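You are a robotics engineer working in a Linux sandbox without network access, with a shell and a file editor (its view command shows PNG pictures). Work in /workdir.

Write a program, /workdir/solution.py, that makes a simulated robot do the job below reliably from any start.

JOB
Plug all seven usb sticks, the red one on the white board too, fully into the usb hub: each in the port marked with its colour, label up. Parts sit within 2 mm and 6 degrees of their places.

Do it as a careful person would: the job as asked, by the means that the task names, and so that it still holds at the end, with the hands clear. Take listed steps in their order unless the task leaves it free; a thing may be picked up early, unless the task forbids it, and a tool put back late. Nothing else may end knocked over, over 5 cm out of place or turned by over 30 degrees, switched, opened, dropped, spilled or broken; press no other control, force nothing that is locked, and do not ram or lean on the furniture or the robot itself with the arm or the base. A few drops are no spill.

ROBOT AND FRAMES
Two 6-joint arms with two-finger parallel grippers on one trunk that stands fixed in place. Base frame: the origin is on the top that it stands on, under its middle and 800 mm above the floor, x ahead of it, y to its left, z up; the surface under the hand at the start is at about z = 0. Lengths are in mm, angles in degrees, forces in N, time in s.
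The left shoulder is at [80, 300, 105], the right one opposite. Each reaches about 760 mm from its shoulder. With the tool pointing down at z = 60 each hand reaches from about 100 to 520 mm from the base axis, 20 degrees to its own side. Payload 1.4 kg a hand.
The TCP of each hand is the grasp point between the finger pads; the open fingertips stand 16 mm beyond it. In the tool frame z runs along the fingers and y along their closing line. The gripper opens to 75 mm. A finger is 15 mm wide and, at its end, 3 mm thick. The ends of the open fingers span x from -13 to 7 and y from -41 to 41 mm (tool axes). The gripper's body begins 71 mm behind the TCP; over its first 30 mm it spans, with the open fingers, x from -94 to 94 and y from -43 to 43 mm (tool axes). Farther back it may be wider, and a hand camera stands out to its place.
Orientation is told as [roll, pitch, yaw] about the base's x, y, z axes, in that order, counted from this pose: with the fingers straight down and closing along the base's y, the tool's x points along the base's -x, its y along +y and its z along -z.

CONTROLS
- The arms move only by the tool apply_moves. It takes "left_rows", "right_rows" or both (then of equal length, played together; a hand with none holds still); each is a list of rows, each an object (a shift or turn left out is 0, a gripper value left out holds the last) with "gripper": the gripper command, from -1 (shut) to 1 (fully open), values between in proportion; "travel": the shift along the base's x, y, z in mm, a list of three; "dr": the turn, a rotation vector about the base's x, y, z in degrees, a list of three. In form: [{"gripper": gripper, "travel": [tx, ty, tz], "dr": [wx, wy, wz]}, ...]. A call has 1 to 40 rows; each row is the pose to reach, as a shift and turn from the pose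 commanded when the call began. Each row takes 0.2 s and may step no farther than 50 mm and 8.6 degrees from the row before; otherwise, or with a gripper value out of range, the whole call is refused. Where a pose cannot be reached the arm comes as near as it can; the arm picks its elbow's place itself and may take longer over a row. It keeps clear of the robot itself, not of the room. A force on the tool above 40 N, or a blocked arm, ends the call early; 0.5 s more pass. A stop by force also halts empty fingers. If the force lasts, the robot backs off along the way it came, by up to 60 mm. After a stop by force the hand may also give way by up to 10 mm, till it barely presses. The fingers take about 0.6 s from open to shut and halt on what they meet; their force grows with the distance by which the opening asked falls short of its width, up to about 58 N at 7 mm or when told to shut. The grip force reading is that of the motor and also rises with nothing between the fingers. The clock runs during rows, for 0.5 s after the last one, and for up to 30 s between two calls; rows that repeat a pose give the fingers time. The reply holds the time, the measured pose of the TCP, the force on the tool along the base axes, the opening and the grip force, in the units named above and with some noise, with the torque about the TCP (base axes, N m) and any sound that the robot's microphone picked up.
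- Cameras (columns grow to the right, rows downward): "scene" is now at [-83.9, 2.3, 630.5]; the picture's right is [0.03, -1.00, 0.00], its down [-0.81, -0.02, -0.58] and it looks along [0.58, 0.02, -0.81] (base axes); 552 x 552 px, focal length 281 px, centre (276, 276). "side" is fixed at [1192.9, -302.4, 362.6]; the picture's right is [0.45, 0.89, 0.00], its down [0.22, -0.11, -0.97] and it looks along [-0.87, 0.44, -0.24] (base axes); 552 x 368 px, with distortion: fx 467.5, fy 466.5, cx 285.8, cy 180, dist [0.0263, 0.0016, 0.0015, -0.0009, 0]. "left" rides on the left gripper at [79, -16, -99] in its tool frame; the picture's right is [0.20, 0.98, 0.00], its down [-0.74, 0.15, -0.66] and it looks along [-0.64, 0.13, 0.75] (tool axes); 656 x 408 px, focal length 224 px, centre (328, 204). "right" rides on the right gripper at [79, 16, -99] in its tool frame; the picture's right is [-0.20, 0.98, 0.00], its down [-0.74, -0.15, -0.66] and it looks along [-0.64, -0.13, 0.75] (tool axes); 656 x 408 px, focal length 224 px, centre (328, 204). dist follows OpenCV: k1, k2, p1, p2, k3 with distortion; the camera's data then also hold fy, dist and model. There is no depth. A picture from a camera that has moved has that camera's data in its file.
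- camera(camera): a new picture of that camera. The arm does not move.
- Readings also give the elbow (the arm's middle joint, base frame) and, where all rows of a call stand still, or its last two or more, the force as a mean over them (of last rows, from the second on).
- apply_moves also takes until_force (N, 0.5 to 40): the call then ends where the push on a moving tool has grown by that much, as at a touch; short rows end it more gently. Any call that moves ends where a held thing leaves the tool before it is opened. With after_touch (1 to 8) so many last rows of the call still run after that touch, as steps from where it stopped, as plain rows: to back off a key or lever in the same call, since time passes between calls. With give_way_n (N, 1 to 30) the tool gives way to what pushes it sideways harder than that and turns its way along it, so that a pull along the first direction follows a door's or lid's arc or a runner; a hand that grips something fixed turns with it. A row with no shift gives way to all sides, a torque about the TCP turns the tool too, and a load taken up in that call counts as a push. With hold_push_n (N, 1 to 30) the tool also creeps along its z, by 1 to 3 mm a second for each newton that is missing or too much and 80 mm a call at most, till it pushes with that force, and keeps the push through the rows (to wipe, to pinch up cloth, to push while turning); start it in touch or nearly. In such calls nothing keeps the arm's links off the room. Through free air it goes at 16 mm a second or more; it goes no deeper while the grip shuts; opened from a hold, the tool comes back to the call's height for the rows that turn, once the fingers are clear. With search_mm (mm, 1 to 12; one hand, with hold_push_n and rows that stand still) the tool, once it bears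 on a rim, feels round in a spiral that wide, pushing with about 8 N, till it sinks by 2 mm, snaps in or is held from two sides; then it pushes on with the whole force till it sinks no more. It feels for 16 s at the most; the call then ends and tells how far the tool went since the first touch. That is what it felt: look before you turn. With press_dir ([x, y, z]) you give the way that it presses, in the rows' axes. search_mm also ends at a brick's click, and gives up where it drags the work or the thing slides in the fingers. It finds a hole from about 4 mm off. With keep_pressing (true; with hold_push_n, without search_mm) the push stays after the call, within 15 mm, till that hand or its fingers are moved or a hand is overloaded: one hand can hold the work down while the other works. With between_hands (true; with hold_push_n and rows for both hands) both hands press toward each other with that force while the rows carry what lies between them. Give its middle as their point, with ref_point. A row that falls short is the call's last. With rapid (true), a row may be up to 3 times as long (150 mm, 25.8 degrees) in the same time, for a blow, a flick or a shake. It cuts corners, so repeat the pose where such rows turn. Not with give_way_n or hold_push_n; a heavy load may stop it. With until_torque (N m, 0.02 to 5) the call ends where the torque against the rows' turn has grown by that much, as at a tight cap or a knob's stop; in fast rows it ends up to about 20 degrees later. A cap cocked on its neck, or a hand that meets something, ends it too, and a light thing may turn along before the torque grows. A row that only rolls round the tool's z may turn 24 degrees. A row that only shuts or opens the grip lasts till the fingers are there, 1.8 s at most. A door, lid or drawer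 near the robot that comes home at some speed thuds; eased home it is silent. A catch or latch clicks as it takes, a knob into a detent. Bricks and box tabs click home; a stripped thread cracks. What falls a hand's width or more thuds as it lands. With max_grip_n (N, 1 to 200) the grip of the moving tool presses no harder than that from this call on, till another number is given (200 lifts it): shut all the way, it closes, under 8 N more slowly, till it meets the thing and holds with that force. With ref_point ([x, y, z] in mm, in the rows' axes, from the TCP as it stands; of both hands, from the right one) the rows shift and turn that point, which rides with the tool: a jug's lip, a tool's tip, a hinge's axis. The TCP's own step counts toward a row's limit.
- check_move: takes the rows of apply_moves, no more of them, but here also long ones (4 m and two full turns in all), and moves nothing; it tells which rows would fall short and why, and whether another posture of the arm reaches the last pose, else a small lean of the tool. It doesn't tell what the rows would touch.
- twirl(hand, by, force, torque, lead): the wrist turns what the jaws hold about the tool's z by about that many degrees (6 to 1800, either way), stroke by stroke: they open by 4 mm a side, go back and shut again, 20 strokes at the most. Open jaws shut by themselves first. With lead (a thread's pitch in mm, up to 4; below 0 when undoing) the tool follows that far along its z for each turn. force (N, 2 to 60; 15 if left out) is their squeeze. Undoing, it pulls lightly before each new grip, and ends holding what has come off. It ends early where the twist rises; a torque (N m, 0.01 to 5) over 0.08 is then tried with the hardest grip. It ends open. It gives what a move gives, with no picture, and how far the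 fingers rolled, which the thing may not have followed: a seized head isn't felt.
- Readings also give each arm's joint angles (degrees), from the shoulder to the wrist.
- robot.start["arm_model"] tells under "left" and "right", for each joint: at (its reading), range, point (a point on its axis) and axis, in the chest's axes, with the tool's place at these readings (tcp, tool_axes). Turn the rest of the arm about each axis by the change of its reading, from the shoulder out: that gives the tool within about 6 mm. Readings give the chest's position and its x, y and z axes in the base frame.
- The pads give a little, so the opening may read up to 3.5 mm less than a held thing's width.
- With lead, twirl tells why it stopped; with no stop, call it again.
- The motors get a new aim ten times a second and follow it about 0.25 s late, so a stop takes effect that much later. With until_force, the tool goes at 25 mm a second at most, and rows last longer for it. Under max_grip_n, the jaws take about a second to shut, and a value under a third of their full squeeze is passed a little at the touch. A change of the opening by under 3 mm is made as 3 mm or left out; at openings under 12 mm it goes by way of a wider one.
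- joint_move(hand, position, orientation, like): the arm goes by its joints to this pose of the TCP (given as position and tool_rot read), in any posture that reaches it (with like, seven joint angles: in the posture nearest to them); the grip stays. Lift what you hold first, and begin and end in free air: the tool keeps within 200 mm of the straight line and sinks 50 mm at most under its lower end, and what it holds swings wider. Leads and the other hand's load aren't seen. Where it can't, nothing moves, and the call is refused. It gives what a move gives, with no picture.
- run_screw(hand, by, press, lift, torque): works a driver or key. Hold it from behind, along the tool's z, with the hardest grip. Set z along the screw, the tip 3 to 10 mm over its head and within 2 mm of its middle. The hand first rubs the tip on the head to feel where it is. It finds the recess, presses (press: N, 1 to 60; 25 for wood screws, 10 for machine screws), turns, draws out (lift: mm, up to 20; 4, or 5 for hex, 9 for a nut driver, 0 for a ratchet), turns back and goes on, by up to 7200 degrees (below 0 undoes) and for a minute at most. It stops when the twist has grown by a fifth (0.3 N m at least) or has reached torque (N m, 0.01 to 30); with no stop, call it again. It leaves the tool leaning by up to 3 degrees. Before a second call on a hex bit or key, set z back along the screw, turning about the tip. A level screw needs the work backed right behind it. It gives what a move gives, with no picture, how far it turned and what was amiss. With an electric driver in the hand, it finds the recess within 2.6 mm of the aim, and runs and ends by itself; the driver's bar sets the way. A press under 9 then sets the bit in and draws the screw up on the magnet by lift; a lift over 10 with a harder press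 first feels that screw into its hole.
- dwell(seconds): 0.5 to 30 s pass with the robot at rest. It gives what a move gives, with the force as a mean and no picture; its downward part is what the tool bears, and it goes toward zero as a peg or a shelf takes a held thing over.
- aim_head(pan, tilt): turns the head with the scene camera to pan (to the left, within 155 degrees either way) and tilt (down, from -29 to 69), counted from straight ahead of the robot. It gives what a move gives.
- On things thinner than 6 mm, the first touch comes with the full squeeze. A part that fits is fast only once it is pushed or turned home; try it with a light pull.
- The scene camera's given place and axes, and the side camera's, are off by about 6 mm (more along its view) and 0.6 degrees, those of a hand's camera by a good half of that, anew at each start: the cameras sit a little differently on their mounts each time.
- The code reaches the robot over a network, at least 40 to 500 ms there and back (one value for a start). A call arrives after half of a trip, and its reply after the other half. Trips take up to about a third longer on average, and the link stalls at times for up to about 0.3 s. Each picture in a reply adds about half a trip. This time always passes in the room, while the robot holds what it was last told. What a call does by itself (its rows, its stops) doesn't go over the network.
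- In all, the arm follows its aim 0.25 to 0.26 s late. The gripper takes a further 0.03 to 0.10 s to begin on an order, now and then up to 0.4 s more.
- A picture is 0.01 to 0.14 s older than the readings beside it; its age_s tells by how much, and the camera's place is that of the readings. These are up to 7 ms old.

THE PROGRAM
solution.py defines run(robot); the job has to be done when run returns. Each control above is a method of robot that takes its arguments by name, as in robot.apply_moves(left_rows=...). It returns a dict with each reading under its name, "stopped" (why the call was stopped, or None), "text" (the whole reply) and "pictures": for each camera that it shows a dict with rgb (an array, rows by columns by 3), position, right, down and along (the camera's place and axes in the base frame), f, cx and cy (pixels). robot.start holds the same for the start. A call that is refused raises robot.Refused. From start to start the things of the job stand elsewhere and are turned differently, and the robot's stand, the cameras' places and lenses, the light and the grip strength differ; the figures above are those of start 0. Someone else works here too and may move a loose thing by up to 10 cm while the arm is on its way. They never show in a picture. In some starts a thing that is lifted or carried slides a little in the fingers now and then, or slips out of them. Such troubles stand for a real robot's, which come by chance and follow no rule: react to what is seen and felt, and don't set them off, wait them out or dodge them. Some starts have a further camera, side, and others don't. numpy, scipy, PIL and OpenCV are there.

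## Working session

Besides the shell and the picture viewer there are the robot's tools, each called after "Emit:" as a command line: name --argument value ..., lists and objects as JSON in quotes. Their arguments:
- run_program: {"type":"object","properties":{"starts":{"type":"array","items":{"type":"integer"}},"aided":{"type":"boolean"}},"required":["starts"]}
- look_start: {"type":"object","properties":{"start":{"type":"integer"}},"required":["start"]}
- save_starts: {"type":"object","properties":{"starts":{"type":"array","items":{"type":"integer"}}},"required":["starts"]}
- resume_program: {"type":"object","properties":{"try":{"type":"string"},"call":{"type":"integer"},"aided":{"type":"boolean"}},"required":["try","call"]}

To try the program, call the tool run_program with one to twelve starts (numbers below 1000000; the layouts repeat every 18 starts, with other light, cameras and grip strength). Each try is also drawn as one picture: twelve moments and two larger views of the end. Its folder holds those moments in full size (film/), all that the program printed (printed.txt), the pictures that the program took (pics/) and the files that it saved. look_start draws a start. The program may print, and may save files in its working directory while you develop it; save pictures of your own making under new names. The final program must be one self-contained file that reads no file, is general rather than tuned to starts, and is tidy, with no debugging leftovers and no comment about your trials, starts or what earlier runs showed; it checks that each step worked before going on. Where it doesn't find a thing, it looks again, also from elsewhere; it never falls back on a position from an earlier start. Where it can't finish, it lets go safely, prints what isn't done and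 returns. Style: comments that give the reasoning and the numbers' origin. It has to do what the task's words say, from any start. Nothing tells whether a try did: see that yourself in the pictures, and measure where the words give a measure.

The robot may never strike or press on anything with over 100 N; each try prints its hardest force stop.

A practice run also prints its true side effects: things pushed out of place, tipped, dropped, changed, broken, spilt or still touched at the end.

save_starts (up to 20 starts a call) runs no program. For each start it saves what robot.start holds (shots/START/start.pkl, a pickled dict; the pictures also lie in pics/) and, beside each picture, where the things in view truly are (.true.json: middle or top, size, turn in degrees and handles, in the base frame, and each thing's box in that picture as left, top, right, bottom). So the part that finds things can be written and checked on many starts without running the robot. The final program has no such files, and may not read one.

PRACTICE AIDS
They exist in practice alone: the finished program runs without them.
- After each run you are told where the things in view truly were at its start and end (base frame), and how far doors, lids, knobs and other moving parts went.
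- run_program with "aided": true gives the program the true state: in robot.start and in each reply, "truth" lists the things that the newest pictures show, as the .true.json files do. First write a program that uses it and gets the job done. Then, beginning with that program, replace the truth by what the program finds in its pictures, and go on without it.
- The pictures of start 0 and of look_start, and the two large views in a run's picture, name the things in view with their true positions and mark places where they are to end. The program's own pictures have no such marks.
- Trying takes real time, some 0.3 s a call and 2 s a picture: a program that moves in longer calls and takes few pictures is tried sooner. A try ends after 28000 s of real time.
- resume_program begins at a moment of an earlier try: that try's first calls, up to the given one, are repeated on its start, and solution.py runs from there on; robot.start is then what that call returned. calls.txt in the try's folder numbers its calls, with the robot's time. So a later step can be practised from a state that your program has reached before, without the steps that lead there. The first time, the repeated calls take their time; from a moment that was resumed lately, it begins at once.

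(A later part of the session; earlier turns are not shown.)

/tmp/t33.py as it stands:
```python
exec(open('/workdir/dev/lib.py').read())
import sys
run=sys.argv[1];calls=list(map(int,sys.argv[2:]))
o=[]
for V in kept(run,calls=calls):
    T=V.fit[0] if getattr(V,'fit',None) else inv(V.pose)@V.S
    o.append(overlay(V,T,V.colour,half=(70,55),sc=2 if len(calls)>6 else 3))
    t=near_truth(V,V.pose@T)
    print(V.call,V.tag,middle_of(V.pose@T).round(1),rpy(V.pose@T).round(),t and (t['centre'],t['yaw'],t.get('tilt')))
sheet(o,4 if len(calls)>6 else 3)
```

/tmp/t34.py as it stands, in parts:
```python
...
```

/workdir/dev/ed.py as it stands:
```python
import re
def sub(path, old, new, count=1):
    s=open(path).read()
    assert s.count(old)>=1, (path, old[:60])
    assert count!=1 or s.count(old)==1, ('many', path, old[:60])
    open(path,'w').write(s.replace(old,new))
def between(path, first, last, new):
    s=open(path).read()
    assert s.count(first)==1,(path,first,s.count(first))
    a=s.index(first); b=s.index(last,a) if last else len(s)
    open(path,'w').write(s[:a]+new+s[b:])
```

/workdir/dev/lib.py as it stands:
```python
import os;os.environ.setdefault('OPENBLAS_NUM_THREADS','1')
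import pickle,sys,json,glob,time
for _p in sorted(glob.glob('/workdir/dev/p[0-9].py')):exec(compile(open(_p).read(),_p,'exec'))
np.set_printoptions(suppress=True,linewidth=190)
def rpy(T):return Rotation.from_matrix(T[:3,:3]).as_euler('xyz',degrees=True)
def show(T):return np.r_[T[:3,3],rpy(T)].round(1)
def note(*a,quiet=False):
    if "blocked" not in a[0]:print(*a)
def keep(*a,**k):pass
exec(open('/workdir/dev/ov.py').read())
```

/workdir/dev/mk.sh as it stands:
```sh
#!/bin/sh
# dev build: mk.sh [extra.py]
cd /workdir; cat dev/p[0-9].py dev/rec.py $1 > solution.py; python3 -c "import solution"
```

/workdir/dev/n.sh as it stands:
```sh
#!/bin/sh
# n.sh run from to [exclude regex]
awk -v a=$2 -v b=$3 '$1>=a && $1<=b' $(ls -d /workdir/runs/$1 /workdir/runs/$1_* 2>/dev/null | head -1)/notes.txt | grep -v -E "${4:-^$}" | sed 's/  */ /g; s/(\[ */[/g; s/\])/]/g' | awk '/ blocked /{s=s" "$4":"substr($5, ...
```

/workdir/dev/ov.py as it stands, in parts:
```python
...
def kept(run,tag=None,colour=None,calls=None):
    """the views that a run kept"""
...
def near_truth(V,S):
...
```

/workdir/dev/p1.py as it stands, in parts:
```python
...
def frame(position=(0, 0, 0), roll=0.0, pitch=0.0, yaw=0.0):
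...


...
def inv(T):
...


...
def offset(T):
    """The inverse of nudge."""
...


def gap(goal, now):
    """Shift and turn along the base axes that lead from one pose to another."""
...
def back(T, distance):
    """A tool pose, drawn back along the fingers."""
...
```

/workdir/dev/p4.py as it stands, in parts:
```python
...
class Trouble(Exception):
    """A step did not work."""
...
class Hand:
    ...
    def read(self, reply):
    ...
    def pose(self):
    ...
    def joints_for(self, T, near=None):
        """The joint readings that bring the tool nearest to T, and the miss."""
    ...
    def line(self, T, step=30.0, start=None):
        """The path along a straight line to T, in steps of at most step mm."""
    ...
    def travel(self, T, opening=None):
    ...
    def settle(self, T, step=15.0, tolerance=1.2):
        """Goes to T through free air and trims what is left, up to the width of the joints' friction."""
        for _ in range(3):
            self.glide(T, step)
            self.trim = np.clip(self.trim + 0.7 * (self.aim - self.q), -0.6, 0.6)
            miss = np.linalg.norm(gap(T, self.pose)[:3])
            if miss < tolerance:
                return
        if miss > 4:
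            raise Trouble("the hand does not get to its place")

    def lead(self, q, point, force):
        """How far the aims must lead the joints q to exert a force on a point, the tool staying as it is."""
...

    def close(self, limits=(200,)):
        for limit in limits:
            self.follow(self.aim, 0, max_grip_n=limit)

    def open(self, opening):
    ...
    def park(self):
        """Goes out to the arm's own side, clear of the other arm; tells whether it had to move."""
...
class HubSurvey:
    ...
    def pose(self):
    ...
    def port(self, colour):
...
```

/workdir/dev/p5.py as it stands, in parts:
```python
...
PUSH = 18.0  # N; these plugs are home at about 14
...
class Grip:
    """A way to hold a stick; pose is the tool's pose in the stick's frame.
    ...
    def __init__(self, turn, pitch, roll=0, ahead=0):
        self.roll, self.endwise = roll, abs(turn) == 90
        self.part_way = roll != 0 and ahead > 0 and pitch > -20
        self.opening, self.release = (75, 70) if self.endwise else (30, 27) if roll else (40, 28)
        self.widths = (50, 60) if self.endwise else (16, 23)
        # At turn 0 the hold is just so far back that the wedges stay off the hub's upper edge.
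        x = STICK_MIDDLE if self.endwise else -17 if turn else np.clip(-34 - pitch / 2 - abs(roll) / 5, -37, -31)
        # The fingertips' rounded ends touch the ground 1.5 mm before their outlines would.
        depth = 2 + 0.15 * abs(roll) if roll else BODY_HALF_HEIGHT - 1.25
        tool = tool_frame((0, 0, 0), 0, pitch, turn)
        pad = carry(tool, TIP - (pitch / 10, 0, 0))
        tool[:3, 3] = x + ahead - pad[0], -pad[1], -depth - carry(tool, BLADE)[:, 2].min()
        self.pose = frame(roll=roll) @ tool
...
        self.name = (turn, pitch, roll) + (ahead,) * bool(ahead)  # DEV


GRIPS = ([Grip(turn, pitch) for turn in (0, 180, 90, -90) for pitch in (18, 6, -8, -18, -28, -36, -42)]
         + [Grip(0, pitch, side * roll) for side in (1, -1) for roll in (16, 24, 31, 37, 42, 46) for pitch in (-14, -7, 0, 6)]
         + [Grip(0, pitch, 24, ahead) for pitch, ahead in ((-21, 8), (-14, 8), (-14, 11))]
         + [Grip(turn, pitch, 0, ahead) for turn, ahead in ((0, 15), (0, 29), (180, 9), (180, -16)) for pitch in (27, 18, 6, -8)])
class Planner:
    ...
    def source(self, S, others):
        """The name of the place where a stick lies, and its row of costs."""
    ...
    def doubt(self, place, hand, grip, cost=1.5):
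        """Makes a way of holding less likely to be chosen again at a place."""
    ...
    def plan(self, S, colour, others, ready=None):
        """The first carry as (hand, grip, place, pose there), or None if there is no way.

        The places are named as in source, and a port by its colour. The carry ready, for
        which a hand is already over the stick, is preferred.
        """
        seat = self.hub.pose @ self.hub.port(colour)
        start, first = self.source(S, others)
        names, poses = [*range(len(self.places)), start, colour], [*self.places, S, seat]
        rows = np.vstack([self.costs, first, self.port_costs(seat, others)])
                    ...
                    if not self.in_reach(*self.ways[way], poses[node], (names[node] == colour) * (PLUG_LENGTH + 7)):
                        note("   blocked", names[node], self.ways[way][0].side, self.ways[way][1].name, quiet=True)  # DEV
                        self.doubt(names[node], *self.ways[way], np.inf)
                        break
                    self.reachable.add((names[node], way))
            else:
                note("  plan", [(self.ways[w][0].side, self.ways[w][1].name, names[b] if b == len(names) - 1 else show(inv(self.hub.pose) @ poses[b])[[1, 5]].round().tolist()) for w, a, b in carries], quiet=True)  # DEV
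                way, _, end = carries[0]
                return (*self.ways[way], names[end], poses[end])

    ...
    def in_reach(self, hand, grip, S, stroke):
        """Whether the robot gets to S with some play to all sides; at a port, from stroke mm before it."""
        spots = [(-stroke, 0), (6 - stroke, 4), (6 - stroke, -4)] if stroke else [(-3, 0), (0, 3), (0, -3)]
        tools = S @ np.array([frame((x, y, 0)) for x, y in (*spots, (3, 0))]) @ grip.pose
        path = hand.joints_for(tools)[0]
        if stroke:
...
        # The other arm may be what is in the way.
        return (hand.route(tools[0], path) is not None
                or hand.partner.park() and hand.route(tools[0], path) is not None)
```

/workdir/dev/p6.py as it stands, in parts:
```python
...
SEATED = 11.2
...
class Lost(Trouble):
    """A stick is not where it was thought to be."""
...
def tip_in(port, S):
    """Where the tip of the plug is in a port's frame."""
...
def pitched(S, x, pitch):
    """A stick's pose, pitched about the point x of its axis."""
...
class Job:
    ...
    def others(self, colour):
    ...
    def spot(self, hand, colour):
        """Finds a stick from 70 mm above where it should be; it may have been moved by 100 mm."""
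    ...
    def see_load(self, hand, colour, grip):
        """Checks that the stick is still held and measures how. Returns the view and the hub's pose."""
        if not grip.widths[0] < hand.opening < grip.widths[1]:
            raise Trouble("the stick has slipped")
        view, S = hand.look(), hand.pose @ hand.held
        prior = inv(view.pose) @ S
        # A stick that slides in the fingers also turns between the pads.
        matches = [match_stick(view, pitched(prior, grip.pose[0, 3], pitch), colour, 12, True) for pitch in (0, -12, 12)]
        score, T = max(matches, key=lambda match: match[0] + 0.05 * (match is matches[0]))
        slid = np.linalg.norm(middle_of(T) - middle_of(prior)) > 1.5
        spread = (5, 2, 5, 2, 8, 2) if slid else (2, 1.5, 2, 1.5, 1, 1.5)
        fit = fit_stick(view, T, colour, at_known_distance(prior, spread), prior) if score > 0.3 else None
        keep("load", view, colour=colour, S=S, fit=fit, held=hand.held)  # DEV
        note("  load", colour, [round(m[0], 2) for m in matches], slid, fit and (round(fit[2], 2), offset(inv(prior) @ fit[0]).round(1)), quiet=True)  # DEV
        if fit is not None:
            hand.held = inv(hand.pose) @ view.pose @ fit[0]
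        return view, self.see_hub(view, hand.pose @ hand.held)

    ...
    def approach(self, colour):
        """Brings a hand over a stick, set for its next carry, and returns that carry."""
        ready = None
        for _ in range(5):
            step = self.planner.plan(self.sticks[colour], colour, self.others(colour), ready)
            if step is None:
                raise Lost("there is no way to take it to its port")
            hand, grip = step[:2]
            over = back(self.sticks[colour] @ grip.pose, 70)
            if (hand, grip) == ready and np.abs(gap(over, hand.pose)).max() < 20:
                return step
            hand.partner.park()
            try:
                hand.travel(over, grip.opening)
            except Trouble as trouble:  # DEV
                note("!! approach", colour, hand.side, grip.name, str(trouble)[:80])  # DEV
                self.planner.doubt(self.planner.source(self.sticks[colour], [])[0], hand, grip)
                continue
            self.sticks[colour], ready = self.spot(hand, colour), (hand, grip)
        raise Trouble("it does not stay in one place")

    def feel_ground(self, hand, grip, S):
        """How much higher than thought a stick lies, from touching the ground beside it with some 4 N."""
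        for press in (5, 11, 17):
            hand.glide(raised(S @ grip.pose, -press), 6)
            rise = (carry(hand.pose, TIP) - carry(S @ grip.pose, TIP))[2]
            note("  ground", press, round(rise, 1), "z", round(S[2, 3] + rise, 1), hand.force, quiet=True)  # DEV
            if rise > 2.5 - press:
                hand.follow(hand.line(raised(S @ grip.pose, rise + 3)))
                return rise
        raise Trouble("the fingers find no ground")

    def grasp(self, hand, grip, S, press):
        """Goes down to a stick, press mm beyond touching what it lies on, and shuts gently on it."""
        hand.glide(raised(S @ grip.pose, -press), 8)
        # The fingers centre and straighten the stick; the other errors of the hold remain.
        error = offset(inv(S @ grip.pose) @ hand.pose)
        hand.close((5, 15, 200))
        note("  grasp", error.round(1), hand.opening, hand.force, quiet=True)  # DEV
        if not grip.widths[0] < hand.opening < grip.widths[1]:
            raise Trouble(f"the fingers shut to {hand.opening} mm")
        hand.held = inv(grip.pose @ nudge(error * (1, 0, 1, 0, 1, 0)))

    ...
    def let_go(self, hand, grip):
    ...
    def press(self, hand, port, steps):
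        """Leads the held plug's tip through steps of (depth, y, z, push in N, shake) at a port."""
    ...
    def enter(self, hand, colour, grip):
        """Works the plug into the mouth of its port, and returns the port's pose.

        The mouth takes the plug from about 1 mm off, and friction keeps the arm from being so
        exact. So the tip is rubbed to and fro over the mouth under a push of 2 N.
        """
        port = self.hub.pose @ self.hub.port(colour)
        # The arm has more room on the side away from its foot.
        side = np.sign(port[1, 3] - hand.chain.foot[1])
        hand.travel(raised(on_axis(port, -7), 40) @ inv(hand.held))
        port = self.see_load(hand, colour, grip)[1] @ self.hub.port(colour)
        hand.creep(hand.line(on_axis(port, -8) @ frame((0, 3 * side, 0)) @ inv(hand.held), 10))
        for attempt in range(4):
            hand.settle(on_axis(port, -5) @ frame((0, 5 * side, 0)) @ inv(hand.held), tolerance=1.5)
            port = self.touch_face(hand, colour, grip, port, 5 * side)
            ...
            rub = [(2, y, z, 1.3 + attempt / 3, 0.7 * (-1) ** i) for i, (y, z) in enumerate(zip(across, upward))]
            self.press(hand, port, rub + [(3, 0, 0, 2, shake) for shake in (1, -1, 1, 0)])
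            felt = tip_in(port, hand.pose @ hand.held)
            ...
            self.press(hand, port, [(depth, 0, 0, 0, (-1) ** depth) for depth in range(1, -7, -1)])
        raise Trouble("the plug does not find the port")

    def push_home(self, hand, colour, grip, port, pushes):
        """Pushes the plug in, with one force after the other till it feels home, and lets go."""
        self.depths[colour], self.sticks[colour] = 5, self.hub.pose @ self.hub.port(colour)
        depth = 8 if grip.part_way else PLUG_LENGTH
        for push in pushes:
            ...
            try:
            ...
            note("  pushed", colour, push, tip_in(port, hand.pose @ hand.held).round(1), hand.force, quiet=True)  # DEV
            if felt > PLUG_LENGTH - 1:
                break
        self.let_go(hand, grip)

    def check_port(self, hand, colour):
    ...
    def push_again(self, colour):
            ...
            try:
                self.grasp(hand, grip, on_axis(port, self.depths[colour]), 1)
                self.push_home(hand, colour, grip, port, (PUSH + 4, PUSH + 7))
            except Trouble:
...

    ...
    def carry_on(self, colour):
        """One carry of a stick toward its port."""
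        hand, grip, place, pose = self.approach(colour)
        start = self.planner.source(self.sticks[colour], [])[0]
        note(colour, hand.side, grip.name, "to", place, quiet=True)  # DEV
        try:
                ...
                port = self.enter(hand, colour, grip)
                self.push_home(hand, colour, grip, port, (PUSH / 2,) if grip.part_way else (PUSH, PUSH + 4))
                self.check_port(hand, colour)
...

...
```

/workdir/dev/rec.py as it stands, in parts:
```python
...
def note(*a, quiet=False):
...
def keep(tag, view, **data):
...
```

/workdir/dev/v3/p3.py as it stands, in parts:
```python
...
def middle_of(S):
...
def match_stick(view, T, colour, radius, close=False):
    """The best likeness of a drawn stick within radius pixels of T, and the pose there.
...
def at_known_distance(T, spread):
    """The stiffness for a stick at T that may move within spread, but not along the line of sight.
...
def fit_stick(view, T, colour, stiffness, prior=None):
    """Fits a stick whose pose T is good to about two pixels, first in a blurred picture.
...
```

Emit:
resume_program --try "024_start128" --call 234 --aided true

```text
start 128: the program ran to its end; ended at 525 s after 16 calls; force stops 0; side effects: usb stick red is still touched; usb stick red does not stay where it was left; picture: runs/025_start128/film.png
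truly, at the start (base frame, mm): usb stick middle [621.0, 393.0, 17.0], turned -89.0 degrees; usb stick middle [317.0, 23.0, 4.0], turned -10.0 degrees; usb stick middle [81.0, -123.0, 4.0], turned 73.0 degrees; usb stick middle [159.0, -11.0, 4.0], turned 115.0 degrees; usb stick middle [137.0, -240.0, 4.0], turned 170.0 degrees; usb stick middle [420.0, -91.0, 4.0], turned 120.0 degrees; usb stick middle [424.0, 24.0, 4.0], turned -175.0 degrees; bench scale middle [375.0, -350.0, 9.0], turned -90.0 degrees; camera target plate middle [474.0, 314.0, 14.0], turned -91.0 degrees; crimp pin middle [354.0, 344.0, 3.0], turned -59.0 degrees; copier power key middle [540.0, -316.0, 46.0], slid to -0.0 (shut 0.0, open 2.0); copier copy key middle [540.0, -360.0, 46.0], slid to -0.0 (shut 0.0, open 2.0); dowel pin middle [366.0, 141.0, 29.0], turned -90.0 degrees; bench scale tare button middle [289.0, -405.0, 19.0], slid to -0.0 (shut 0.0, open 2.0); dowel pin middle [314.0, 141.0, 29.0], turned -90.0 degrees; pin stand middle [340.0, 115.0, 9.0], turned -90.0 degrees
truly, at the end (base frame, mm): usb stick middle [220.0, 73.0, 69.0], turned -139.0 degrees; usb stick middle [317.0, 23.0, 4.0], turned -10.0 degrees; usb stick middle [81.0, -123.0, 4.0], turned 73.0 degrees; usb stick middle [193.0, 180.0, 23.0], turned 180.0 degrees; usb stick middle [137.0, -240.0, 4.0], turned 170.0 degrees; usb stick middle [420.0, -91.0, 4.0], turned 120.0 degrees; usb stick middle [424.0, 24.0, 4.0], turned -175.0 degrees; dowel pin middle [314.0, 89.0, 29.0], turned -90.0 degrees; bench scale middle [375.0, -350.0, 9.0], turned -90.0 degrees; dowel pin middle [314.0, 141.0, 29.0], turned -90.0 degrees; bench scale tare button middle [289.0, -405.0, 19.0], slid to -0.0 (shut 0.0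, open 2.0); pin stand middle [340.0, 115.0, 9.0], turned -90.0 degrees; dowel pin middle [366.0, 89.0, 29.0], turned -90.0 degrees; copier check key middle [540.0, -400.0, 46.0], slid to -0.0 (shut 0.0, open 2.0); copier copy key middle [540.0, -360.0, 46.0], slid to -0.0 (shut 0.0, open 2.0); copier erase key middle [540.0, -440.0, 46.0], slid to -0.0 (shut 0.0, open 2.0)
truly, parts that move: copier power key slides from 0 (shut) to 2 (open) mm: -0 at the start, -0 to -0 on the way, -0 at the end; copier copy key slides from 0 (shut) to 2 (open) mm: -0 at the start, -0 to -0 on the way, -0 at the end; bench scale tare button slides from 0 (shut) to 2 (open) mm: -0 at the start, -0 to -0 on the way, -0 at the end; pendant reverse key slides from 0 (shut) to 2 (open) mm: -0 at the start, -0 to -0 on the way, -0 at the end; pendant minus key slides from 0 (shut) to 2 (open) mm: -0 at the start, -0 to -0 on the way, -0 at the end; pendant stop key slides from 0 (shut) to 2 (open) mm: -0 at the start, -0 to -0 on the way, -0 at the end; pendant run key slides from 0 (shut) to 2 (open) mm: -0 at the start, -0 to -0 on the way, -0 at the end; copier check key slides from 0 (shut) to 2 (open) mm: -0 at the start, -0 to -0 on the way, -0 at the end
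5 19.8 5.9 [205.4, 63.6, 53.3] 
15 19.6 14.6 [205.9, 64.1, 53.3] 
20 19.4 20.6 [205.3, 63.7, 53.4] 
lift 19.4 20.1 [205.9, 65.0, 69.9] 
20 19.4 20.1 [205.5, 64.3, 70.6] 
    19.2
27 19.2 25.8 [206.3, 64.2, 71.8] 
    19.2
34 19.0 30.8 [206.2, 64.2, 72.1] 
    18.8
41 18.8 30.8 [206.3, 64.1, 72.5] 
    18.8
48 18.6 53.0 [206.4, 64.0, 72.7] 
    18.4
200 18.4 53.4 [206.4, 64.1, 72.7] 
    17.9
```

```bash
cd /workdir; W=150 dev/n.sh 024_start139 116 133 "leads|BLOCK|blocked"; python3 /tmp/t34.py 024_start139 left 119 130 330 | cut -c1-330
```

```text
 119 430 grasp [-0.4 -0.6 -0.7 -0.2 0.2 -0.1] 19.8 [-0.5 -1. 0.6]
 123 441 load red [0.56, 0.37, 0.62] True ((0.82), [0.7, 0. , -1.4, 1.9, 10.6, -0.5])
 123 441 hub (1.2, [-0.7, -1.3, 0.1], [-0.1, 0.2, -0.5])
 123 441 dropped rows [4] of 5
 124 444 dropped rows [1 3 4 5] of 6
 125 445 ?? left ["left hand out of reach, approached as far as the arm can: row 2 (row 2: the arm would meet the robot's body; short by 5.0 mm and 1"
 125 445 dropped rows [0 1 2 3 4 5 6 7] of 8
 125 445 dropped rows [0 1 2 3 4 5 6 7] of 8
 125 445 !! red left (0, -21, 24, 8) red the hand does not get to its place
 127 458 ?? off left [-0.2 5.3 23. 1.9 -2.2 -2.5]
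 129 462 set [ 0.9 2.4 -3.4 0.4 -0. 0.1] [-2.8 -0.9 4.2]
 131 466 plan [('left', (0, -14, 24, 8), 'red')]
 133 473 inspect red 0.1 None
 133 473 spot red 0.85 [-24. -28. -47.] -16 ((-0.0), (0.38), 'red', 0.78)
 133 473 !! lost red there is no way to take it to its port
119 1 g -1.0 200 to [0. 0. 0.] | pos [162.4, 94.7, 63.8] [26.7, -20.0, -68.2] F [-0.5, -1.0, 0.6] w 19.8 53.3  
120 3 g None None to [-2.5 -1.3 14. ] | pos [162.7, 95.2, 77.5] [26.7, -19.8, -68.1] F [-0.5, -0.9, -1.4] w 19.8 53.3  
121 35 g None None to [-41.2 118.9  15.9] | pos [122.6, 214.3, 94.6] [25.4, -20.0, -11.3] F [1.2, 0.4, -1.0] w 19.8 52.9  
122 2 g None None to [ -1.3  -0.1 -18.4] | pos [120.3, 213.4, 77.3] [26.4, -20.4, -10.9] F [0.9, 0.2, 0.1] w 19.8 53.0  
  chk left hand would fall short: row 5 (row 5: the arm would meet the robot's body; short by 10.0 mm and 2.0 degrees; no clear posture reaches the last pose from here; it does with the tool turned by [-19.0, 23.0, -3.0] degrees about the base axes)
124 4 g None None to [ -3.1  -4.3 -34.1] | pos [118.8, 212.7, 65.9] [28.1, -28.3, -14.6] F [-3.8, -5.7, 23.6] w 19.8 52.9  
  chk left hand would fall short: row 2, 4, 5, 6 (row 2: the arm would meet the robot's body; short by 6.0 mm and 2.0 degrees; no clear posture reaches the last pose from here; it does with the tool turned by [-9.0, 12.0, -1.0] degrees about the base axes)
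125 2 g None None to [ 2.6 -3.4 -6.7] | pos [118.9, 213.3, 64.0] [29.8, -29.3, -15.8] F [-1.9, -4.0, 23.4] w 19.8 53.4  REACH
  chk left hand would fall short: row 1, 2, 3, 4, 5, 6, 7, 8 (row 1: the arm would meet the robot's body; short by 10.0 mm and 2.0 degrees; no clear posture reaches the last pose from here; it does with the tool turned by [-20.0, 22.0, -4.0] degrees about the base axes)
  chk left hand would fall short: row 1, 2, 3, 4, 5, 6, 7, 8 (row 1: the arm would meet the robot's body; short by 10.0 mm and 2.0 degrees; no clear posture reaches the last pose from here; it does with the tool turned by [-20.0, 22.0, -4.0] degrees about the base axes)
126 40 g None None to [  44.5 -115.4   33.4] | pos [164.9, 93.0, 73.3] [23.5, -31.5, -63.4] F [0.8, 0.1, 0.4] w 19.8 53.5  
127 6 g None None to [0. 0. 0.] | pos [163.7, 92.4, 74.2] [24.0, -31.7, -63.8] F [0.6, 0.3, -0.4] w 19.8 53.3  
128 2 g None None to [-0.2  5.3  0.2] | pos [164.1, 96.8, 75.4] [26.8, -31.0, -67.3] F [-1.0, -3.6, 2.0] w 19.8 52.8  
129 8 g None None to [  0.   -0.1 -13.5] | pos [162.6, 95.2, 65.8] [27.1, -31.2, -68.0] F [-2.8, -0.9, 4.2] w 19.8 53.7  
130 1 g -0.28 None to [0. 0. 0.] | pos [162.1, 94.9, 66.0] [27.1, -31.2, -68.1] F [-0.3, 0.3, -0.1] w 26.9 0.0  
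```

```bash
cd /workdir && python3 /tmp/t34.py 024_start139 left 326 331 300 | cut -c1-300;echo;  python3 /tmp/t34.py 024_start142 left 62 66 300| cut -c1-300;echo;  python3 /tmp/t34.py 024_start143 right 164 168 300| cut -c1-300;echo;  python3 /tmp/t34.py 024_start135 left 248 252 300| cut -c1-300
```

```text
326 35 g None None to [ 3.5  5.1 -3.9] | pos [121.0, -13.4, 34.9] [1.6, 1.1, -1.8] F [-1.8, 0.6, -1.5] w 18.6 56.5  
328 8 g None None to [-19.2   2.8   0.3] | pos [116.7, -13.4, 35.0] [2.3, 0.4, -1.9] F [2.8, -1.7, -0.4] w 18.6 55.9  
329 6 g None None to [ 1.4 -5.3  0.5] | pos [117.2, -14.4, 34.7] [3.1, 0.2, -2.1] F [-0.5, 0.1, 1.1] w 18.6 55.9  
330 6 g None None to [-2.5 -2.7  0.2] | pos [116.4, -15.0, 35.1] [2.8, 0.3, -2.0] F [2.0, -1.6, -0.1] w 18.6 56.0  
331 6 g None None to [-0.3 -0.6 -0.6] | pos [116.2, -14.8, 35.1] [2.9, 0.6, -2.1] F [1.0, 2.2, 0.7] w 18.6 56.6  

62 19 g 1.0 None to [ 204.  -115.3  -30.1] | pos [582.2, 295.2, 104.1] [1.1, -31.3, 8.1] F [-1.1, -0.4, -0.6] w 74.8 0.1  
64 9 g None None to [ 29.4   3.1 -49. ] | pos [611.7, 298.4, 53.5] [1.5, -31.5, 9.4] F [0.0, -0.5, -0.7] w 74.8 0.2  
65 6 g None None to [-0.  -0.1  1.1] | pos [613.9, 299.0, 59.8] [1.3, -32.1, 9.4] F [7.2, -0.4, 0.2] w 74.8 0.1  
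66 6 g None None to [-1.5 -0.5 -3.1] | pos [610.0, 300.1, 51.5] [1.3, -31.1, 9.7] F [6.3, -0.5, 1.0] w 74.8 0.0  

  chk right hand would fall short: row 29, 30, 31, 32, 33, 34, 35, 36, 37, 38 (row 29: the arm would meet the robot's body; short by 16.0 mm and 1.0 degrees; no clear posture reaches the last pose from here; it does with the tool turned by [-13.0, 26.0, -9.0] degrees about the base axes)
  chk right hand would fall short: row 29, 30, 31, 32, 33, 34, 35, 36, 37, 38 (row 29: the arm would meet the robot's body; short by 16.0 mm and 1.0 degrees; no clear posture reaches the last pose from here; it does with the tool turned by [-13.0, 26.0, -9.0] degrees about the base axes)
166 25 g 0.06666666666666665 None to [-201.1   83.7  -45. ] | pos [148.0, -329.2, 91.4] [-1.6, -3.9, -64.1] F [0.9, 2.7, -0.4] w 39.5 0.0  
167 2 g None None to [-1.3 -0.3 -6.5] | pos [147.5, -330.2, 91.5] [-1.6, -4.0, -64.2] F [0.6, -0.5, -0.4] w 39.5 0.0  REACH
  chk right hand would fall short: row 1, 2, 3, 4, 5, 6, 7, 8, 9 (row 1: the arm would meet the robot's body; short by 12.0 mm and 0.0 degrees; no clear posture reaches the last pose from here; it does with the tool turned by [-6.0, 14.0, -1.0] degrees about the base axes)
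  chk right hand would fall short: row 1, 2, 3, 4, 5, 6, 7, 8, 9 (row 1: the arm would meet the robot's body; short by 12.0 mm and 0.0 degrees; no clear posture reaches the last pose from here; it does with the tool turned by [-6.0, 14.0, -1.0] degrees about the base axes)
  chk right hand would fall short: row 1, 2, 3, 4, 5, 6, 7, 8, 9 (row 1: the arm would meet the robot's body; short by 12.0 mm and 0.0 degrees; no clear posture reaches the last pose from here; it does with the tool turned by [-6.0, 14.0, -1.0] degrees about the base axes)

248 2 g None None to [ -1.3  -0.9 -10.2] | pos [199.3, -191.3, 90.3] [1.6, -28.4, -136.8] F [3.7, -8.5, 2.0] w 39.4 0.1  
250 8 g None None to [-15.2 -16.2 -37.8] | pos [183.8, -208.1, 55.6] [2.1, -28.9, -135.7] F [-0.7, 2.1, 0.0] w 39.4 0.1  
251 6 g None None to [ 0.7  0.5 -2.6] | pos [185.7, -207.6, 53.0] [1.8, -28.5, -135.4] F [2.9, -4.2, 0.2] w 39.4 0.0  
252 6 g None None to [-0.6  0.2 -0.7] | pos [182.8, -206.6, 48.4] [1.1, -28.3, -135.2] F [-3.0, 6.3, -1.6] w 39.4 0.0  
```

```bash
cd /workdir && python3 /tmp/t33.py 024_start139 123 322 325 327; W=150 dev/n.sh 024_start139 320 331 "leads|BLOCK|blocked| hub"; W=250 dev/n.sh 024_start143 163 172 "leads| hub"; python3 - <<'E'
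import pickle
L=pickle.load(open('/workdir/runs/024_start143/log.pkl','rb'))
for n,k,o in L[1:]:
    if 164<=o['call']<=167:print(o['call'],n,len(k.get('right_rows',k.get('left_rows',[]))),list(k)[0],o['text'][:110].replace('\n',' ') if n=='check_move' else '')
E
```

```text
123 load [125.3 215.   65.4] [ 2. 11. -1.] ([122.0, 218.0, 66.0], -179.0, 2)
325 load [133.2 -21.3  23.8] [-1.  0. -1.] ([132.0, -18.0, 25.0], 180.0, 0)
327 load [132.9 -15.9  24.4] [-1. -0. -0.] ([135.0, -12.0, 21.0], 180.0, 4)
 321 1133 load yellow [0.74, 0.48, 0.47] False ((0.51), [-0.6, 0.5, -0.2, -0.4, -0.3, 0.2])
 325 1141 load yellow [0.71, 0.41, 0.44] False ((0.48), [0.1, 0. , -0. , -0.6, 0.3, 0.2])
 325 1141 touch yellow [ 3.3 -5.1 -0.7] [ 0. -5.9 2.3 -1.1 3.2 0.5] grip [-4. -0.3 2.6 -1.4 2.8 0.6] [-4.5 3.6 -0.8]
 327 1151 load yellow [0.7, 0.41, 0.41] False ((0.51), [0. , 0. , 0. , -0.8, -0.1, 0.1])
 327 1151 swept yellow [2.8 0.3 0.1] [ 1.6 -0.3 1.2] [-1.8 0.6 -1.5]
 331 1162 !! yellow left (0, 6, 0) yellow the hand does not get to its place
 164 562 depth white 0.69 9 ((0.48), [12. , -0.2, 0.1, 0.6, 0.9, 0.1])
 164 562 white in 12.0 left
 BLOCKED  ((11.0),:((8.0))right(0,
 165 573 plan [('right', (180, -8, 0), [-94.0, -90.0], ('left', (0, -8, 0), 'orange')]
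 167 583 ?? right ["right hand out of reach, approached as far as the arm can: row 2 (row 2: the arm would meet the robot's body; short by 7.0 mm and "]
 168 583 spot orange 0.92 [-1. -2. -1.] 0 ((0.21), (0.26), 'orange', 0.93)
 168 583 plan [('right', (180, -8, 0), [-94.0, -90.0], ('left', (0, -8, 0), 'orange')]
 168 583 orange right (180, -8, 0) to 33
 168 583 dropped rows [0 1 2 3 4 5 6 7 8] of 9
 168 583 dropped rows [0 1 2 3 4 5 6 7 8] of 9
 168 583 dropped rows [0 1 2 3 4 5 6 7 8] of 9
 168 583 !! orange right (180, -8, 0) 33 the hand does not get to its place
 BLOCKED  ((11.0),:((8.0))right(180,
 170 588 plan [('right', (180, 6, 0), [-124.0, -90.0], ('left', (0, -8, 0), 'orange')]
164 camera 0 camera 
164 check_move 11 left_rows every row is in reach
164 check_move 28 left_rows every row is in reach
164 check_move 29 left_rows every row is in reach
164 check_move 3 right_rows every row is in reach
164 check_move 27 right_rows every row is in reach
164 check_move 38 right_rows right hand would fall short: row 29, 30, 31, 32, 33, 34, 35, 36, 37, 38 (row 29: the arm would meet the robot'
164 check_move 25 left_rows every row is in reach
165 apply_moves 29 left_rows 
165 check_move 38 right_rows right hand would fall short: row 29, 30, 31, 32, 33, 34, 35, 36, 37, 38 (row 29: the arm would meet the robot'
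165 check_move 3 left_rows every row is in reach
165 check_move 24 left_rows every row is in reach
165 check_move 24 right_rows every row is in reach
165 check_move 27 right_rows every row is in reach
165 check_move 21 right_rows every row is in reach
166 apply_moves 25 right_rows 
167 apply_moves 2 right_rows 
```

View /tmp/m.png

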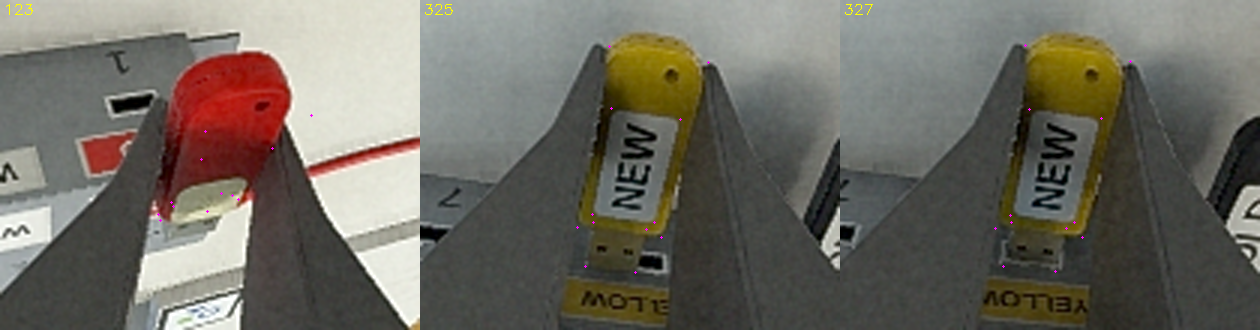

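```bash
cd /workdir && cat > /tmp/t36.py <<'E'
exec(open('/workdir/dev/lib.py').read())
rows=[]
for d in sorted(glob.glob('/workdir/runs/02[24]_*')+glob.glob('/workdir/runs/019_*')):
    for k in pickle.load(open(d+'/kept.pkl','rb')):
        if k['tag']!='load' or not k['truth']:continue
        S=k['S'];t=[x for x in k['truth'] if x['name']=='usb stick']
        if not t:continue
        t=min(t,key=lambda x:np.linalg.norm(x['centre']-middle_of(S)))
        F=k['pose']@k['fit'][0] if k['fit'] else S
        tl=lambda T:np.degrees(np.arccos(T[2,2]))
        rows.append((d[-12:],k['call'],k['colour'],tl(S),tl(F),t.get('tilt',0),middle_of(S)-t['centre'],middle_of(F)-t['centre'],k['fit'][2] if k['fit'] else -1,offset(inv(S)@F)))
print(len(rows))
a=np.array([r[3:6] for r in rows]);print('prior-truth rms',np.sqrt(((a[:,0]-a[:,2])**2).mean()),'fit',np.sqrt(((a[:,1]-a[:,2])**2).mean()))
for r in rows:
    if abs(r[3]-r[5])>4.5 or abs(r[4]-r[5])>4.5 or np.abs(r[9][:3]).max()>3:print(r[0],r[1],r[2][:3],'tilt prior %.0f fit %.0f true %d'%r[3:6],r[6].round(),r[7].round(),'mis %.2f'%r[8],r[9].round())
print('misfit pct',{c:np.percentile([r[8] for r in rows if r[2]==c],[50,90]).round(2).tolist() for c in COLOURS})
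E
python3 /tmp/t36.py | cut -c1-170
```

```text
423
prior-truth rms 1.718909708914522 fit 1.253543422892859
s/019_start1 332 blu tilt prior 0 fit 21 true 19 [-1. -2. -7.] [ 2. -0. -4.] mis 0.55 [  2.   2.   8.  -7. -19.  -1.]
s/019_start1 336 blu tilt prior 0 fit 1 true 5 [ 0.  1. -7.] [-0.  1. -7.] mis 0.46 [-0.  0.  0.  0. -1.  0.]
022_start109 96 red tilt prior 1 fit 9 true 3 [-7.  0. -1.] [-7. -1. -1.] mis 0.58 [-1. -1. -2.  1.  8. -1.]
022_start109 98 red tilt prior 1 fit 3 true 6 [-7. -0. -1.] [-7. -0. -1.] mis 0.49 [-0. -0.  0.  1. -2. -0.]
022_start113 298 yel tilt prior 0 fit 0 true 5 [7. 8. 0.] [7. 8. 0.] mis -1.00 [0. 0. 0. 0. 0. 0.]
022_start119 122 red tilt prior 0 fit 5 true 6 [ 3. -3.  1.] [ 3. -3.  1.] mis 0.44 [ 0.  0. -1.  0.  4.  2.]
022_start121 128 red tilt prior 0 fit 5 true 6 [ 2. -4. -0.] [ 2. -4. -0.] mis 0.30 [ 0. -1. -1. -1.  5.  0.]
024_start128 214 whi tilt prior 0 fit 9 true 4 [ 6. -5.  1.] [ 7. -2.  6.] mis 0.80 [ 1.  3.  3.  1.  9. -0.]
024_start128 451 red tilt prior 0 fit 3 true 5 [ 7.  0. -0.] [ 7.  0. -0.] mis 0.53 [-0. -1. -0.  2.  1. -2.]
024_start137 97 red tilt prior 0 fit 7 true 8 [ 3. -3. -0.] [ 4. -3.  0.] mis 0.37 [ 0. -0. -2.  1.  6.  1.]
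024_start139 123 red tilt prior 0 fit 11 true 2 [ 2. -3. -2.] [ 3. -3. -1.] mis 0.82 [ 1.  0. -1.  2. 11. -0.]
misfit pct {'red': [0.45, 0.54], 'white': [0.61, 0.68], 'green': [0.4, 0.5], 'orange': [0.44, 0.57], 'black': [0.39, 0.48], 'yellow': [0.47, 0.6], 'blue': [0.39, 0.54]}
```

```bash
cd /workdir && cat > /tmp/t37.py <<'E'
exec(open('/workdir/dev/lib.py').read())
tl=lambda T:np.degrees(np.arccos(T[2,2]))
for run,calls in (('019_start1',[332]),('022_start109',[96]),('022_start119',[122]),('022_start121',[128]),('024_start128',[208,212,214,451]),('024_start137',[97]),('024_start139',[123])):
  for V in kept(run,['load'],calls=calls):
    prior=inv(V.pose)@V.S;x=inv(V.held)[0,3];t=near_truth(V,V.S);out=[]
    starts=[(0,prior)]+[match_stick(V,pitched(prior,x,p),V.colour,12,True) for p in (0,-12,12)]
    for sc,T in starts:
        f=fit_stick(V,T,V.colour,at_known_distance(prior,(5,2,5,2,8,2)),prior)
        out.append('%.2f: '%sc+('None' if f is None else 'mis %.2f tilt %2.0f d %s c%.2f'%(f[2],tl(V.pose@f[0]),offset(inv(prior)@f[0])[:3].round().astype(int),match_stick(V,f[0],V.colour,1,True)[0])))
    print(run[-8:],V.call,V.colour[:3],'true',t['tilt'],' | '.join(out))
E
python3 /tmp/t37.py | sed 's/  */ /g' | cut -c1-220
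```

```text
9_start1 332 blu true 19 0.00: mis 0.65 tilt 3 d [-1 1 -1] c0.25 | 0.43: mis 0.61 tilt 8 d [5 2 4] c0.53 | 0.53: mis 0.55 tilt 21 d [2 2 8] c0.71 | 0.32: mis 0.69 tilt 13 d [-3 4 -6] c0.56
start109 96 red true 3 0.00: mis 0.50 tilt 4 d [ 0 -1 -1] c0.68 | 0.63: mis 0.50 tilt 4 d [ 0 -1 -1] c0.68 | 0.48: mis 0.69 tilt 7 d [1 1 2] c0.59 | 0.68: mis 0.58 tilt 9 d [-1 -1 -2] c0.71
start119 122 red true 6 0.00: mis 0.44 tilt 5 d [ 0 1 -1] c0.44 | 0.48: mis 0.44 tilt 5 d [ 0 0 -1] c0.48 | 0.28: mis 0.81 tilt 12 d [ 0 -1 3] c0.25 | 0.48: mis 0.75 tilt 11 d [ 0 1 -3] c0.51
start121 128 red true 6 0.00: mis 0.30 tilt 5 d [ 0 -1 -1] c0.68 | 0.59: mis 0.30 tilt 5 d [ 0 -1 -1] c0.68 | 0.35: mis 0.72 tilt 12 d [ 1 -2 4] c0.32 | 0.59: mis 0.49 tilt 7 d [ 0 0 -2] c0.65
start128 208 whi true 1 0.00: mis 0.69 tilt 2 d [-1 1 0] c0.32 | 0.36: mis 0.69 tilt 2 d [-1 1 0] c0.33 | 0.18: mis 0.87 tilt 14 d [-1 -1 0] c0.02 | 0.25: mis 0.59 tilt 15 d [ 2 -1 -2] c0.11
start128 212 whi true 2 0.00: mis 0.64 tilt 2 d [0 0 0] c0.36 | 0.36: mis 0.58 tilt 6 d [ 1 0 -1] c0.40 | 0.21: mis 0.81 tilt 7 d [-2 2 1] c0.15 | 0.28: mis 0.58 tilt 17 d [ 2 -1 -2] c0.10
start128 214 whi true 4 0.00: mis 0.60 tilt 1 d [0 0 0] c0.45 | 0.35: mis 0.60 tilt 1 d [0 0 0] c0.45 | 0.24: mis 0.72 tilt 13 d [-1 0 1] c0.17 | 0.41: mis 0.81 tilt 10 d [2 1 3] c0.30
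start128 451 red true 5 0.00: mis 0.51 tilt 4 d [ 0 -1 -1] c0.60 | 0.55: mis 0.51 tilt 4 d [ 0 -1 -1] c0.60 | 0.45: mis 0.56 tilt 3 d [ 0 -1 0] c0.59 | 0.45: mis 0.58 tilt 7 d [-1 -2 -2] c0.61
start137 97 red true 8 0.00: mis 0.35 tilt 7 d [ 0 0 -2] c0.61 | 0.56: mis 0.35 tilt 7 d [ 0 0 -2] c0.61 | 0.31: mis 0.72 tilt 11 d [ 1 -2 4] c0.30 | 0.67: mis 0.42 tilt 7 d [ 0 0 -2] c0.63
start139 123 red true 2 0.00: mis 0.59 tilt 3 d [0 0 0] c0.23 | 0.56: mis 0.52 tilt 3 d [1 0 2] c0.54 | 0.37: mis 0.91 tilt 15 d [ 2 -2 6] c0.38 | 0.63: mis 0.82 tilt 11 d [ 1 0 -1] c0.68
```

```bash
cd /workdir && cat > /tmp/ed2.py <<'E'
import sys;sys.path.insert(0,'/workdir/dev')
from ed import *
P1,P4,P5,P6='dev/p1.py','dev/p4.py','dev/p5.py','dev/p6.py'
between(P6,'''        # A stick that slides in the fingers also turns between the pads.''','''        if fit is not None:
            hand.held = inv(hand.pose) @ view.pose @ fit[0]
        return view, self.see_hub''','''        # In a rolled grip the stick tips by a few degrees as it is lifted.
        fit = fit_stick(view, prior, colour, at_known_distance(prior, (2, 1.5, 2, 1.5, 4 if grip.roll else 1, 1.5)))
        # A stick that slides in the fingers also turns between the pads. That is believed only if it fits clearly better.
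        score, T = max((match_stick(view, pitched(prior, grip.pose[0, 3], pitch), colour, 12, True) for pitch in (0, -12, 12)),
                       key=lambda match: match[0])
        slid = None  # DEV
        if score > 0.45 and np.abs(gap(T, prior)).max() > 1.5:
            slid = fit_stick(view, T, colour, at_known_distance(prior, (5, 2, 5, 2, 8, 2)), prior)
            if slid is not None and slid[2] < (0.75 if fit is None else fit[2] - 0.05):
                fit = slid
        keep("load", view, colour=colour, S=S, fit=fit, held=hand.held)  # DEV
        note("  load", colour, round(score, 2), slid and (round(slid[2], 2), fit is slid), fit and (round(fit[2], 2), offset(inv(prior) @ fit[0]).round(1)), quiet=fit is None or fit is not slid)  # DEV
''')
between(P6,'''            self.press(hand, port, rub +''','''        raise Trouble("the plug does not find the port")''','''            self.press(hand, port, rub + [(3, 0, 0, 3, shake) for shake in (1, -1, 1, -1, 0)])
            held, felt = hand.held, tip_in(port, hand.pose @ hand.held)
            seen = tip_in(self.see_load(hand, colour, grip)[1] @ self.hub.port(colour), hand.pose @ hand.held)
            hand.held = held
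            note("  swept", colour, felt.round(1), seen.round(1), hand.force, quiet=attempt < 2)  # DEV
            if felt[0] + seen[0] < 2 * 2.3 or np.abs(seen[1:]).max() > 4.5:
                self.press(hand, port, [(depth, 0, 0, 0, (-1) ** depth) for depth in range(1, -7, -1)])
                # A plug that does not come away from the hub is in the mouth after all.
                note("  drawn back", tip_in(port, hand.pose @ held).round(1), quiet=True)  # DEV
                if tip_in(port, hand.pose @ held)[0] < -2.5:
                    continue
            # Plug and port are now in line, so the plug's place is the best measure of the port's.
            return port @ frame(felt * (0, 1, 1))
''')
sub(P6,'''        self.depths[colour], self.sticks[colour] = 5, self.hub.pose @ self.hub.port(colour)
        depth = 8''','''        depth = 8''')
sub(P6,'''            if felt > PLUG_LENGTH - 1:
                break
        self.let_go(hand, grip)
''','''            if felt > SEATED - 0.3:
                break
        if felt < 5:
            raise Trouble("the plug does not go in far enough to stay")
        self.depths[colour], self.sticks[colour] = 5, self.hub.pose @ self.hub.port(colour)
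        self.let_go(hand, grip)
''')
sub(P6,'''        hand.close((5, 15, 200))
''','''        # A sudden squeeze would twist the stick out of a steeply rolled grip.
        hand.close((5, 13, 20, 27, 36) if abs(grip.roll) > 32 else (5, 15, 200))
''')
sub(P4,'def close(self, limits=(200,)):','def close(self, limits):')
sub(P4,'''        if miss > 4:
            raise Trouble("the hand does not get to its place")''','''        # At full stretch, friction alone can leave the hand 6 mm off.
        if miss > 9:
            raise Trouble("the hand does not get to its place")''')
between(P6,'''        ready = None
        for _ in range(5):''','''    def feel_ground(''','''        ready = None
        for attempt in range(5):
            guess = self.sticks[colour]
            step = self.planner.plan(guess, colour, self.others(colour), ready)
            if step is None:
                raise Lost("there is no way to take it to its port")
            hand, grip = step[:2]
            over = back(guess @ grip.pose, 70)
            if (hand, grip) == ready and np.abs(gap(over, hand.pose)).max() < 20:
                return step
            hand.partner.park()
            try:
                hand.travel(over, grip.opening)
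            except Trouble as trouble:  # DEV
                note("!! approach", colour, hand.side, grip.name, str(trouble)[:80])  # DEV
                self.planner.doubt(self.planner.source(guess, [])[0], hand, grip)
                continue
            self.sticks[colour], ready = self.spot(hand, colour), (hand, grip)
            # Views from two postures disagree by a few mm, which must not change the plan to and fro.
            if np.abs(gap(self.sticks[colour], guess)).max() < 6 + 3 * attempt:
                return step
        raise Trouble("it does not stay in one place")

''')
sub(P6,'''        hand, grip, place, pose = self.approach(colour)
        start = self.planner.source(self.sticks[colour], [])[0]
''','''        hand, grip, start, place, pose = self.approach(colour)
''')
sub(P6,'self.planner.doubt(self.planner.source(guess, [])[0], hand, grip)','self.planner.doubt(step[2], hand, grip)')
sub(P5,'return (*self.ways[way], names[end], poses[end])','return (*self.ways[way], start, names[end], poses[end])')
sub(P5,'The first carry as (hand, grip, place, pose there)','The first carry as (hand, grip, from where, to where, pose there)')
sub(P5,'''        path = hand.joints_for(tools)[0]
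        if stroke:
            path = np.vstack([path, path[-1] + hand.lead(path[-1], S[:3, 3], PUSH * S[:3, 0])])
''','''        path = hand.joints_for(tools)[0]
        if stroke:
            path = np.vstack([path, path[-1] + hand.lead(path[-1], S[:3, 3], PUSH * S[:3, 0])])
        else:
            path = np.vstack([path, hand.line(back(S @ grip.pose, 70), start=path[-1])])
''')
sub(P5,'''         + [Grip(0, pitch, side * roll) for side in (1, -1) for roll in (16, 24, 31, 37, 42, 46) for pitch in (-14, -7, 0, 6)]
''','''         + [Grip(0, pitch, side * roll) for side in (1, -1) for roll in (16, 24, 31) for pitch in (-14, -7, 0, 6)]
         + [Grip(0, pitch, side * roll) for side in (1, -1) for roll in (35, 38, 41, 43.5, 46) for pitch in (0, 6)]
''')
sub(P5,'''        self.cost = abs(pitch + 8) / 80 + abs(roll) / 40 + 0.6 * self.endwise + abs(ahead) / 20 + 0.5 * self.part_way
''','''        self.cost = (abs(pitch + 8) / 80 + abs(roll) / 40 + max(0, abs(roll) - 36) / 10 + abs(ahead) / 20
                     + 0.6 * self.endwise + 0.5 * self.part_way)
''')
E
python3 /tmp/ed2.py && dev/mk.sh; grep -h pushed runs/024*/notes.txt | awk '{printf "%s:%s%s ", substr($4,1,2),$5,$6}' | cut -c1-1500; echo; grep -h " in " runs/024*/notes.txt | awk '$4=="in"{printf "%s ",$5}'
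```

```text
or:18.0[11.2 or:22.0[11.4 wh:18.0[ wh:22.0[ gr:18.0[11.5 gr:22.0[7.5 gr:22.0[13.3 bl:18.0[ bl:22.0[9.8 ye:18.0[11.4 ye:22.0[10.9 bl:18.0[11.3 bl:22.0[11.3 or:18.0[10.7 or:22.0[11.1 re:18.0[10.9 re:22.0[10.7 wh:18.0[10.7 wh:22.0[9.9 gr:18.0[11. gr:22.0[10.3 bl:18.0[11.3 bl:22.0[10.3 ye:18.0[10.3 ye:22.0[10.3 bl:18.0[11.4 bl:22.0[10.9 re:18.0[12. re:22.0[11.5 wh:18.0[11.2 wh:22.0[11. gr:18.0[11.6 gr:22.0[11.8 or:18.0[11.3 or:22.0[10.3 bl:18.0[10.5 bl:22.0[ ye:18.0[ ye:22.0[9.8 bl:18.0[11.5 bl:22.0[11.2 bl:18.0[10.1 bl:22.0[10.6 wh:18.0[11.2 wh:22.0[10.9 gr:18.0[11. gr:22.0[11. or:18.0[ or:22.0[11.4 ye:18.0[10. ye:22.0[9.7 bl:18.0[11.1 bl:22.0[10.8 re:18.0[11. re:22.0[10.8 wh:18.0[10.8 wh:22.0[10.6 gr:18.0[10.3 gr:22.0[10.4 or:18.0[11. or:22.0[10.9 bl:18.0[11. bl:22.0[10.9 ye:18.0[10. ye:22.0[9.7 bl:18.0[10.4 bl:22.0[11.1 gr:18.0[9.2 gr:22.0[10.3 re:18.0[10.9 re:22.0[10.9 wh:18.0[11. wh:22.0[10.2 or:18.0[10.7 or:22.0[10. bl:18.0[9.8 bl:22.0[10. ye:18.0[10.4 ye:22.0[10.7 bl:18.0[10.8 bl:22.0[10.9 

12.3 None 9.5 9.6 12.5 12.5 11.9 12.4 12.7 11.8 12.4 12.8 12.4 12.8 12.3 12.5 11.8 12.8 12.3 12.6 12.3 12.4 12.3 12.0 12.7 12.4 12.1 12.9 11.9 11.4 12.8 12.5 12.4 12.7 12.8 12.8 11.6 12.0 12.4 12.6 11.9 13.0 
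```

```bash
cd /workdir && grep -n -E "pushed|dropped|in 9|touch (green|black)|push" runs/024_start128/notes.txt | grep -A1 -B6 -E "in 9" | sed 's/  */ /g' | cut -c1-170; grep -E "(green|black|blue|yellow) (left|right) .* to (green|black|blue|yellow)" runs/024_start128/notes.txt; grep -E " in " runs/024_start128/notes.txt
```

```text
200: 214 730 dropped rows [ 0 1 2 3 4 5 6 7 8 9 10 11 12 13 14 15 16 17 18 19 20 21 22 23 24 25 26] of 27
201: 214 730 pushed white 22.0 [ 4.2 0. -0. ] [-1.1 1.5 -2.2]
263: 310 1093 touch green [ 1.2 -4.8 -0.4] [-0. -5.1 0.6 0.1 0.2 -0.7] grip [-1.3 0.2 1.5 0.5 -1.3 -0.4] [-2.3 -1.1 -0.8]
267: 313 1110 pushed green 18.0 [11.5 0.2 -0.1] [-0.6 0.1 0.1]
268: 314 1114 !! push stopped in row 14 (left hand): the arm was blocked; the commanded pose is now the measured one
269: 315 1115 pushed green 22.0 [7.5 0.3 0.3] [0. 0.6 2.1]
272: 318 1118 green in 9.5 left
276: 322 1130 green in 9.6 left
278: 327 1145 pushed green 22.0 [13.3 -0.2 0. ] [-1.5 0.4 0.3]
 293  1056 green left (0, -8, 0) to green
 356  1228 black left (0, 6, 0) to black
 381  1301 yellow right (0, -36, 0) to yellow
 407  1368 blue right (0, -28, 0) to blue
  84   315 orange in 12.3 left
 111   392 !! red left (0, 6, -42) red stopped in row 1 (left hand): the force on the tool passed its limit at 40 N (the readings are from after the 
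 123   429 !! trouble red it does not stay in one place
 133   466 !! trouble red it does not stay in one place
 143   503 !! trouble red it does not stay in one place
 153   541 !! trouble red it does not stay in one place
 163   578 !! trouble red it does not stay in one place
 173   615 !! trouble red it does not stay in one place
 217   735 white in None left
 314  1114    !! push stopped in row 14 (left hand): the arm was blocked; the commanded pose is now the measured one
 318  1118 green in 9.5 left
 322  1130 green in 9.6 left
 330  1148 green in 12.5 left
 377  1284 black in 12.5 left
 404  1358 yellow in 11.9 right
 431  1430 blue in 12.4 right
```

```bash
cd /workdir && cat > /tmp/ed3.py <<'E'
import sys;sys.path.insert(0,'/workdir/dev')
from ed import *
P6='dev/p6.py'
sub(P6,'''            if felt > SEATED - 0.3:
''','''            # Once the push is off, the motors tell 10 to 12 mm for a plug that is home.
            if felt > 9.7:
''')
sub(P6,'(PUSH + 4, PUSH + 7))','(PUSH + 2,))')
sub(P6,'(PUSH, PUSH + 4))','(PUSH, PUSH + 2))')
E
python3 /tmp/ed3.py && dev/mk.sh
```

```text
(no output)
```

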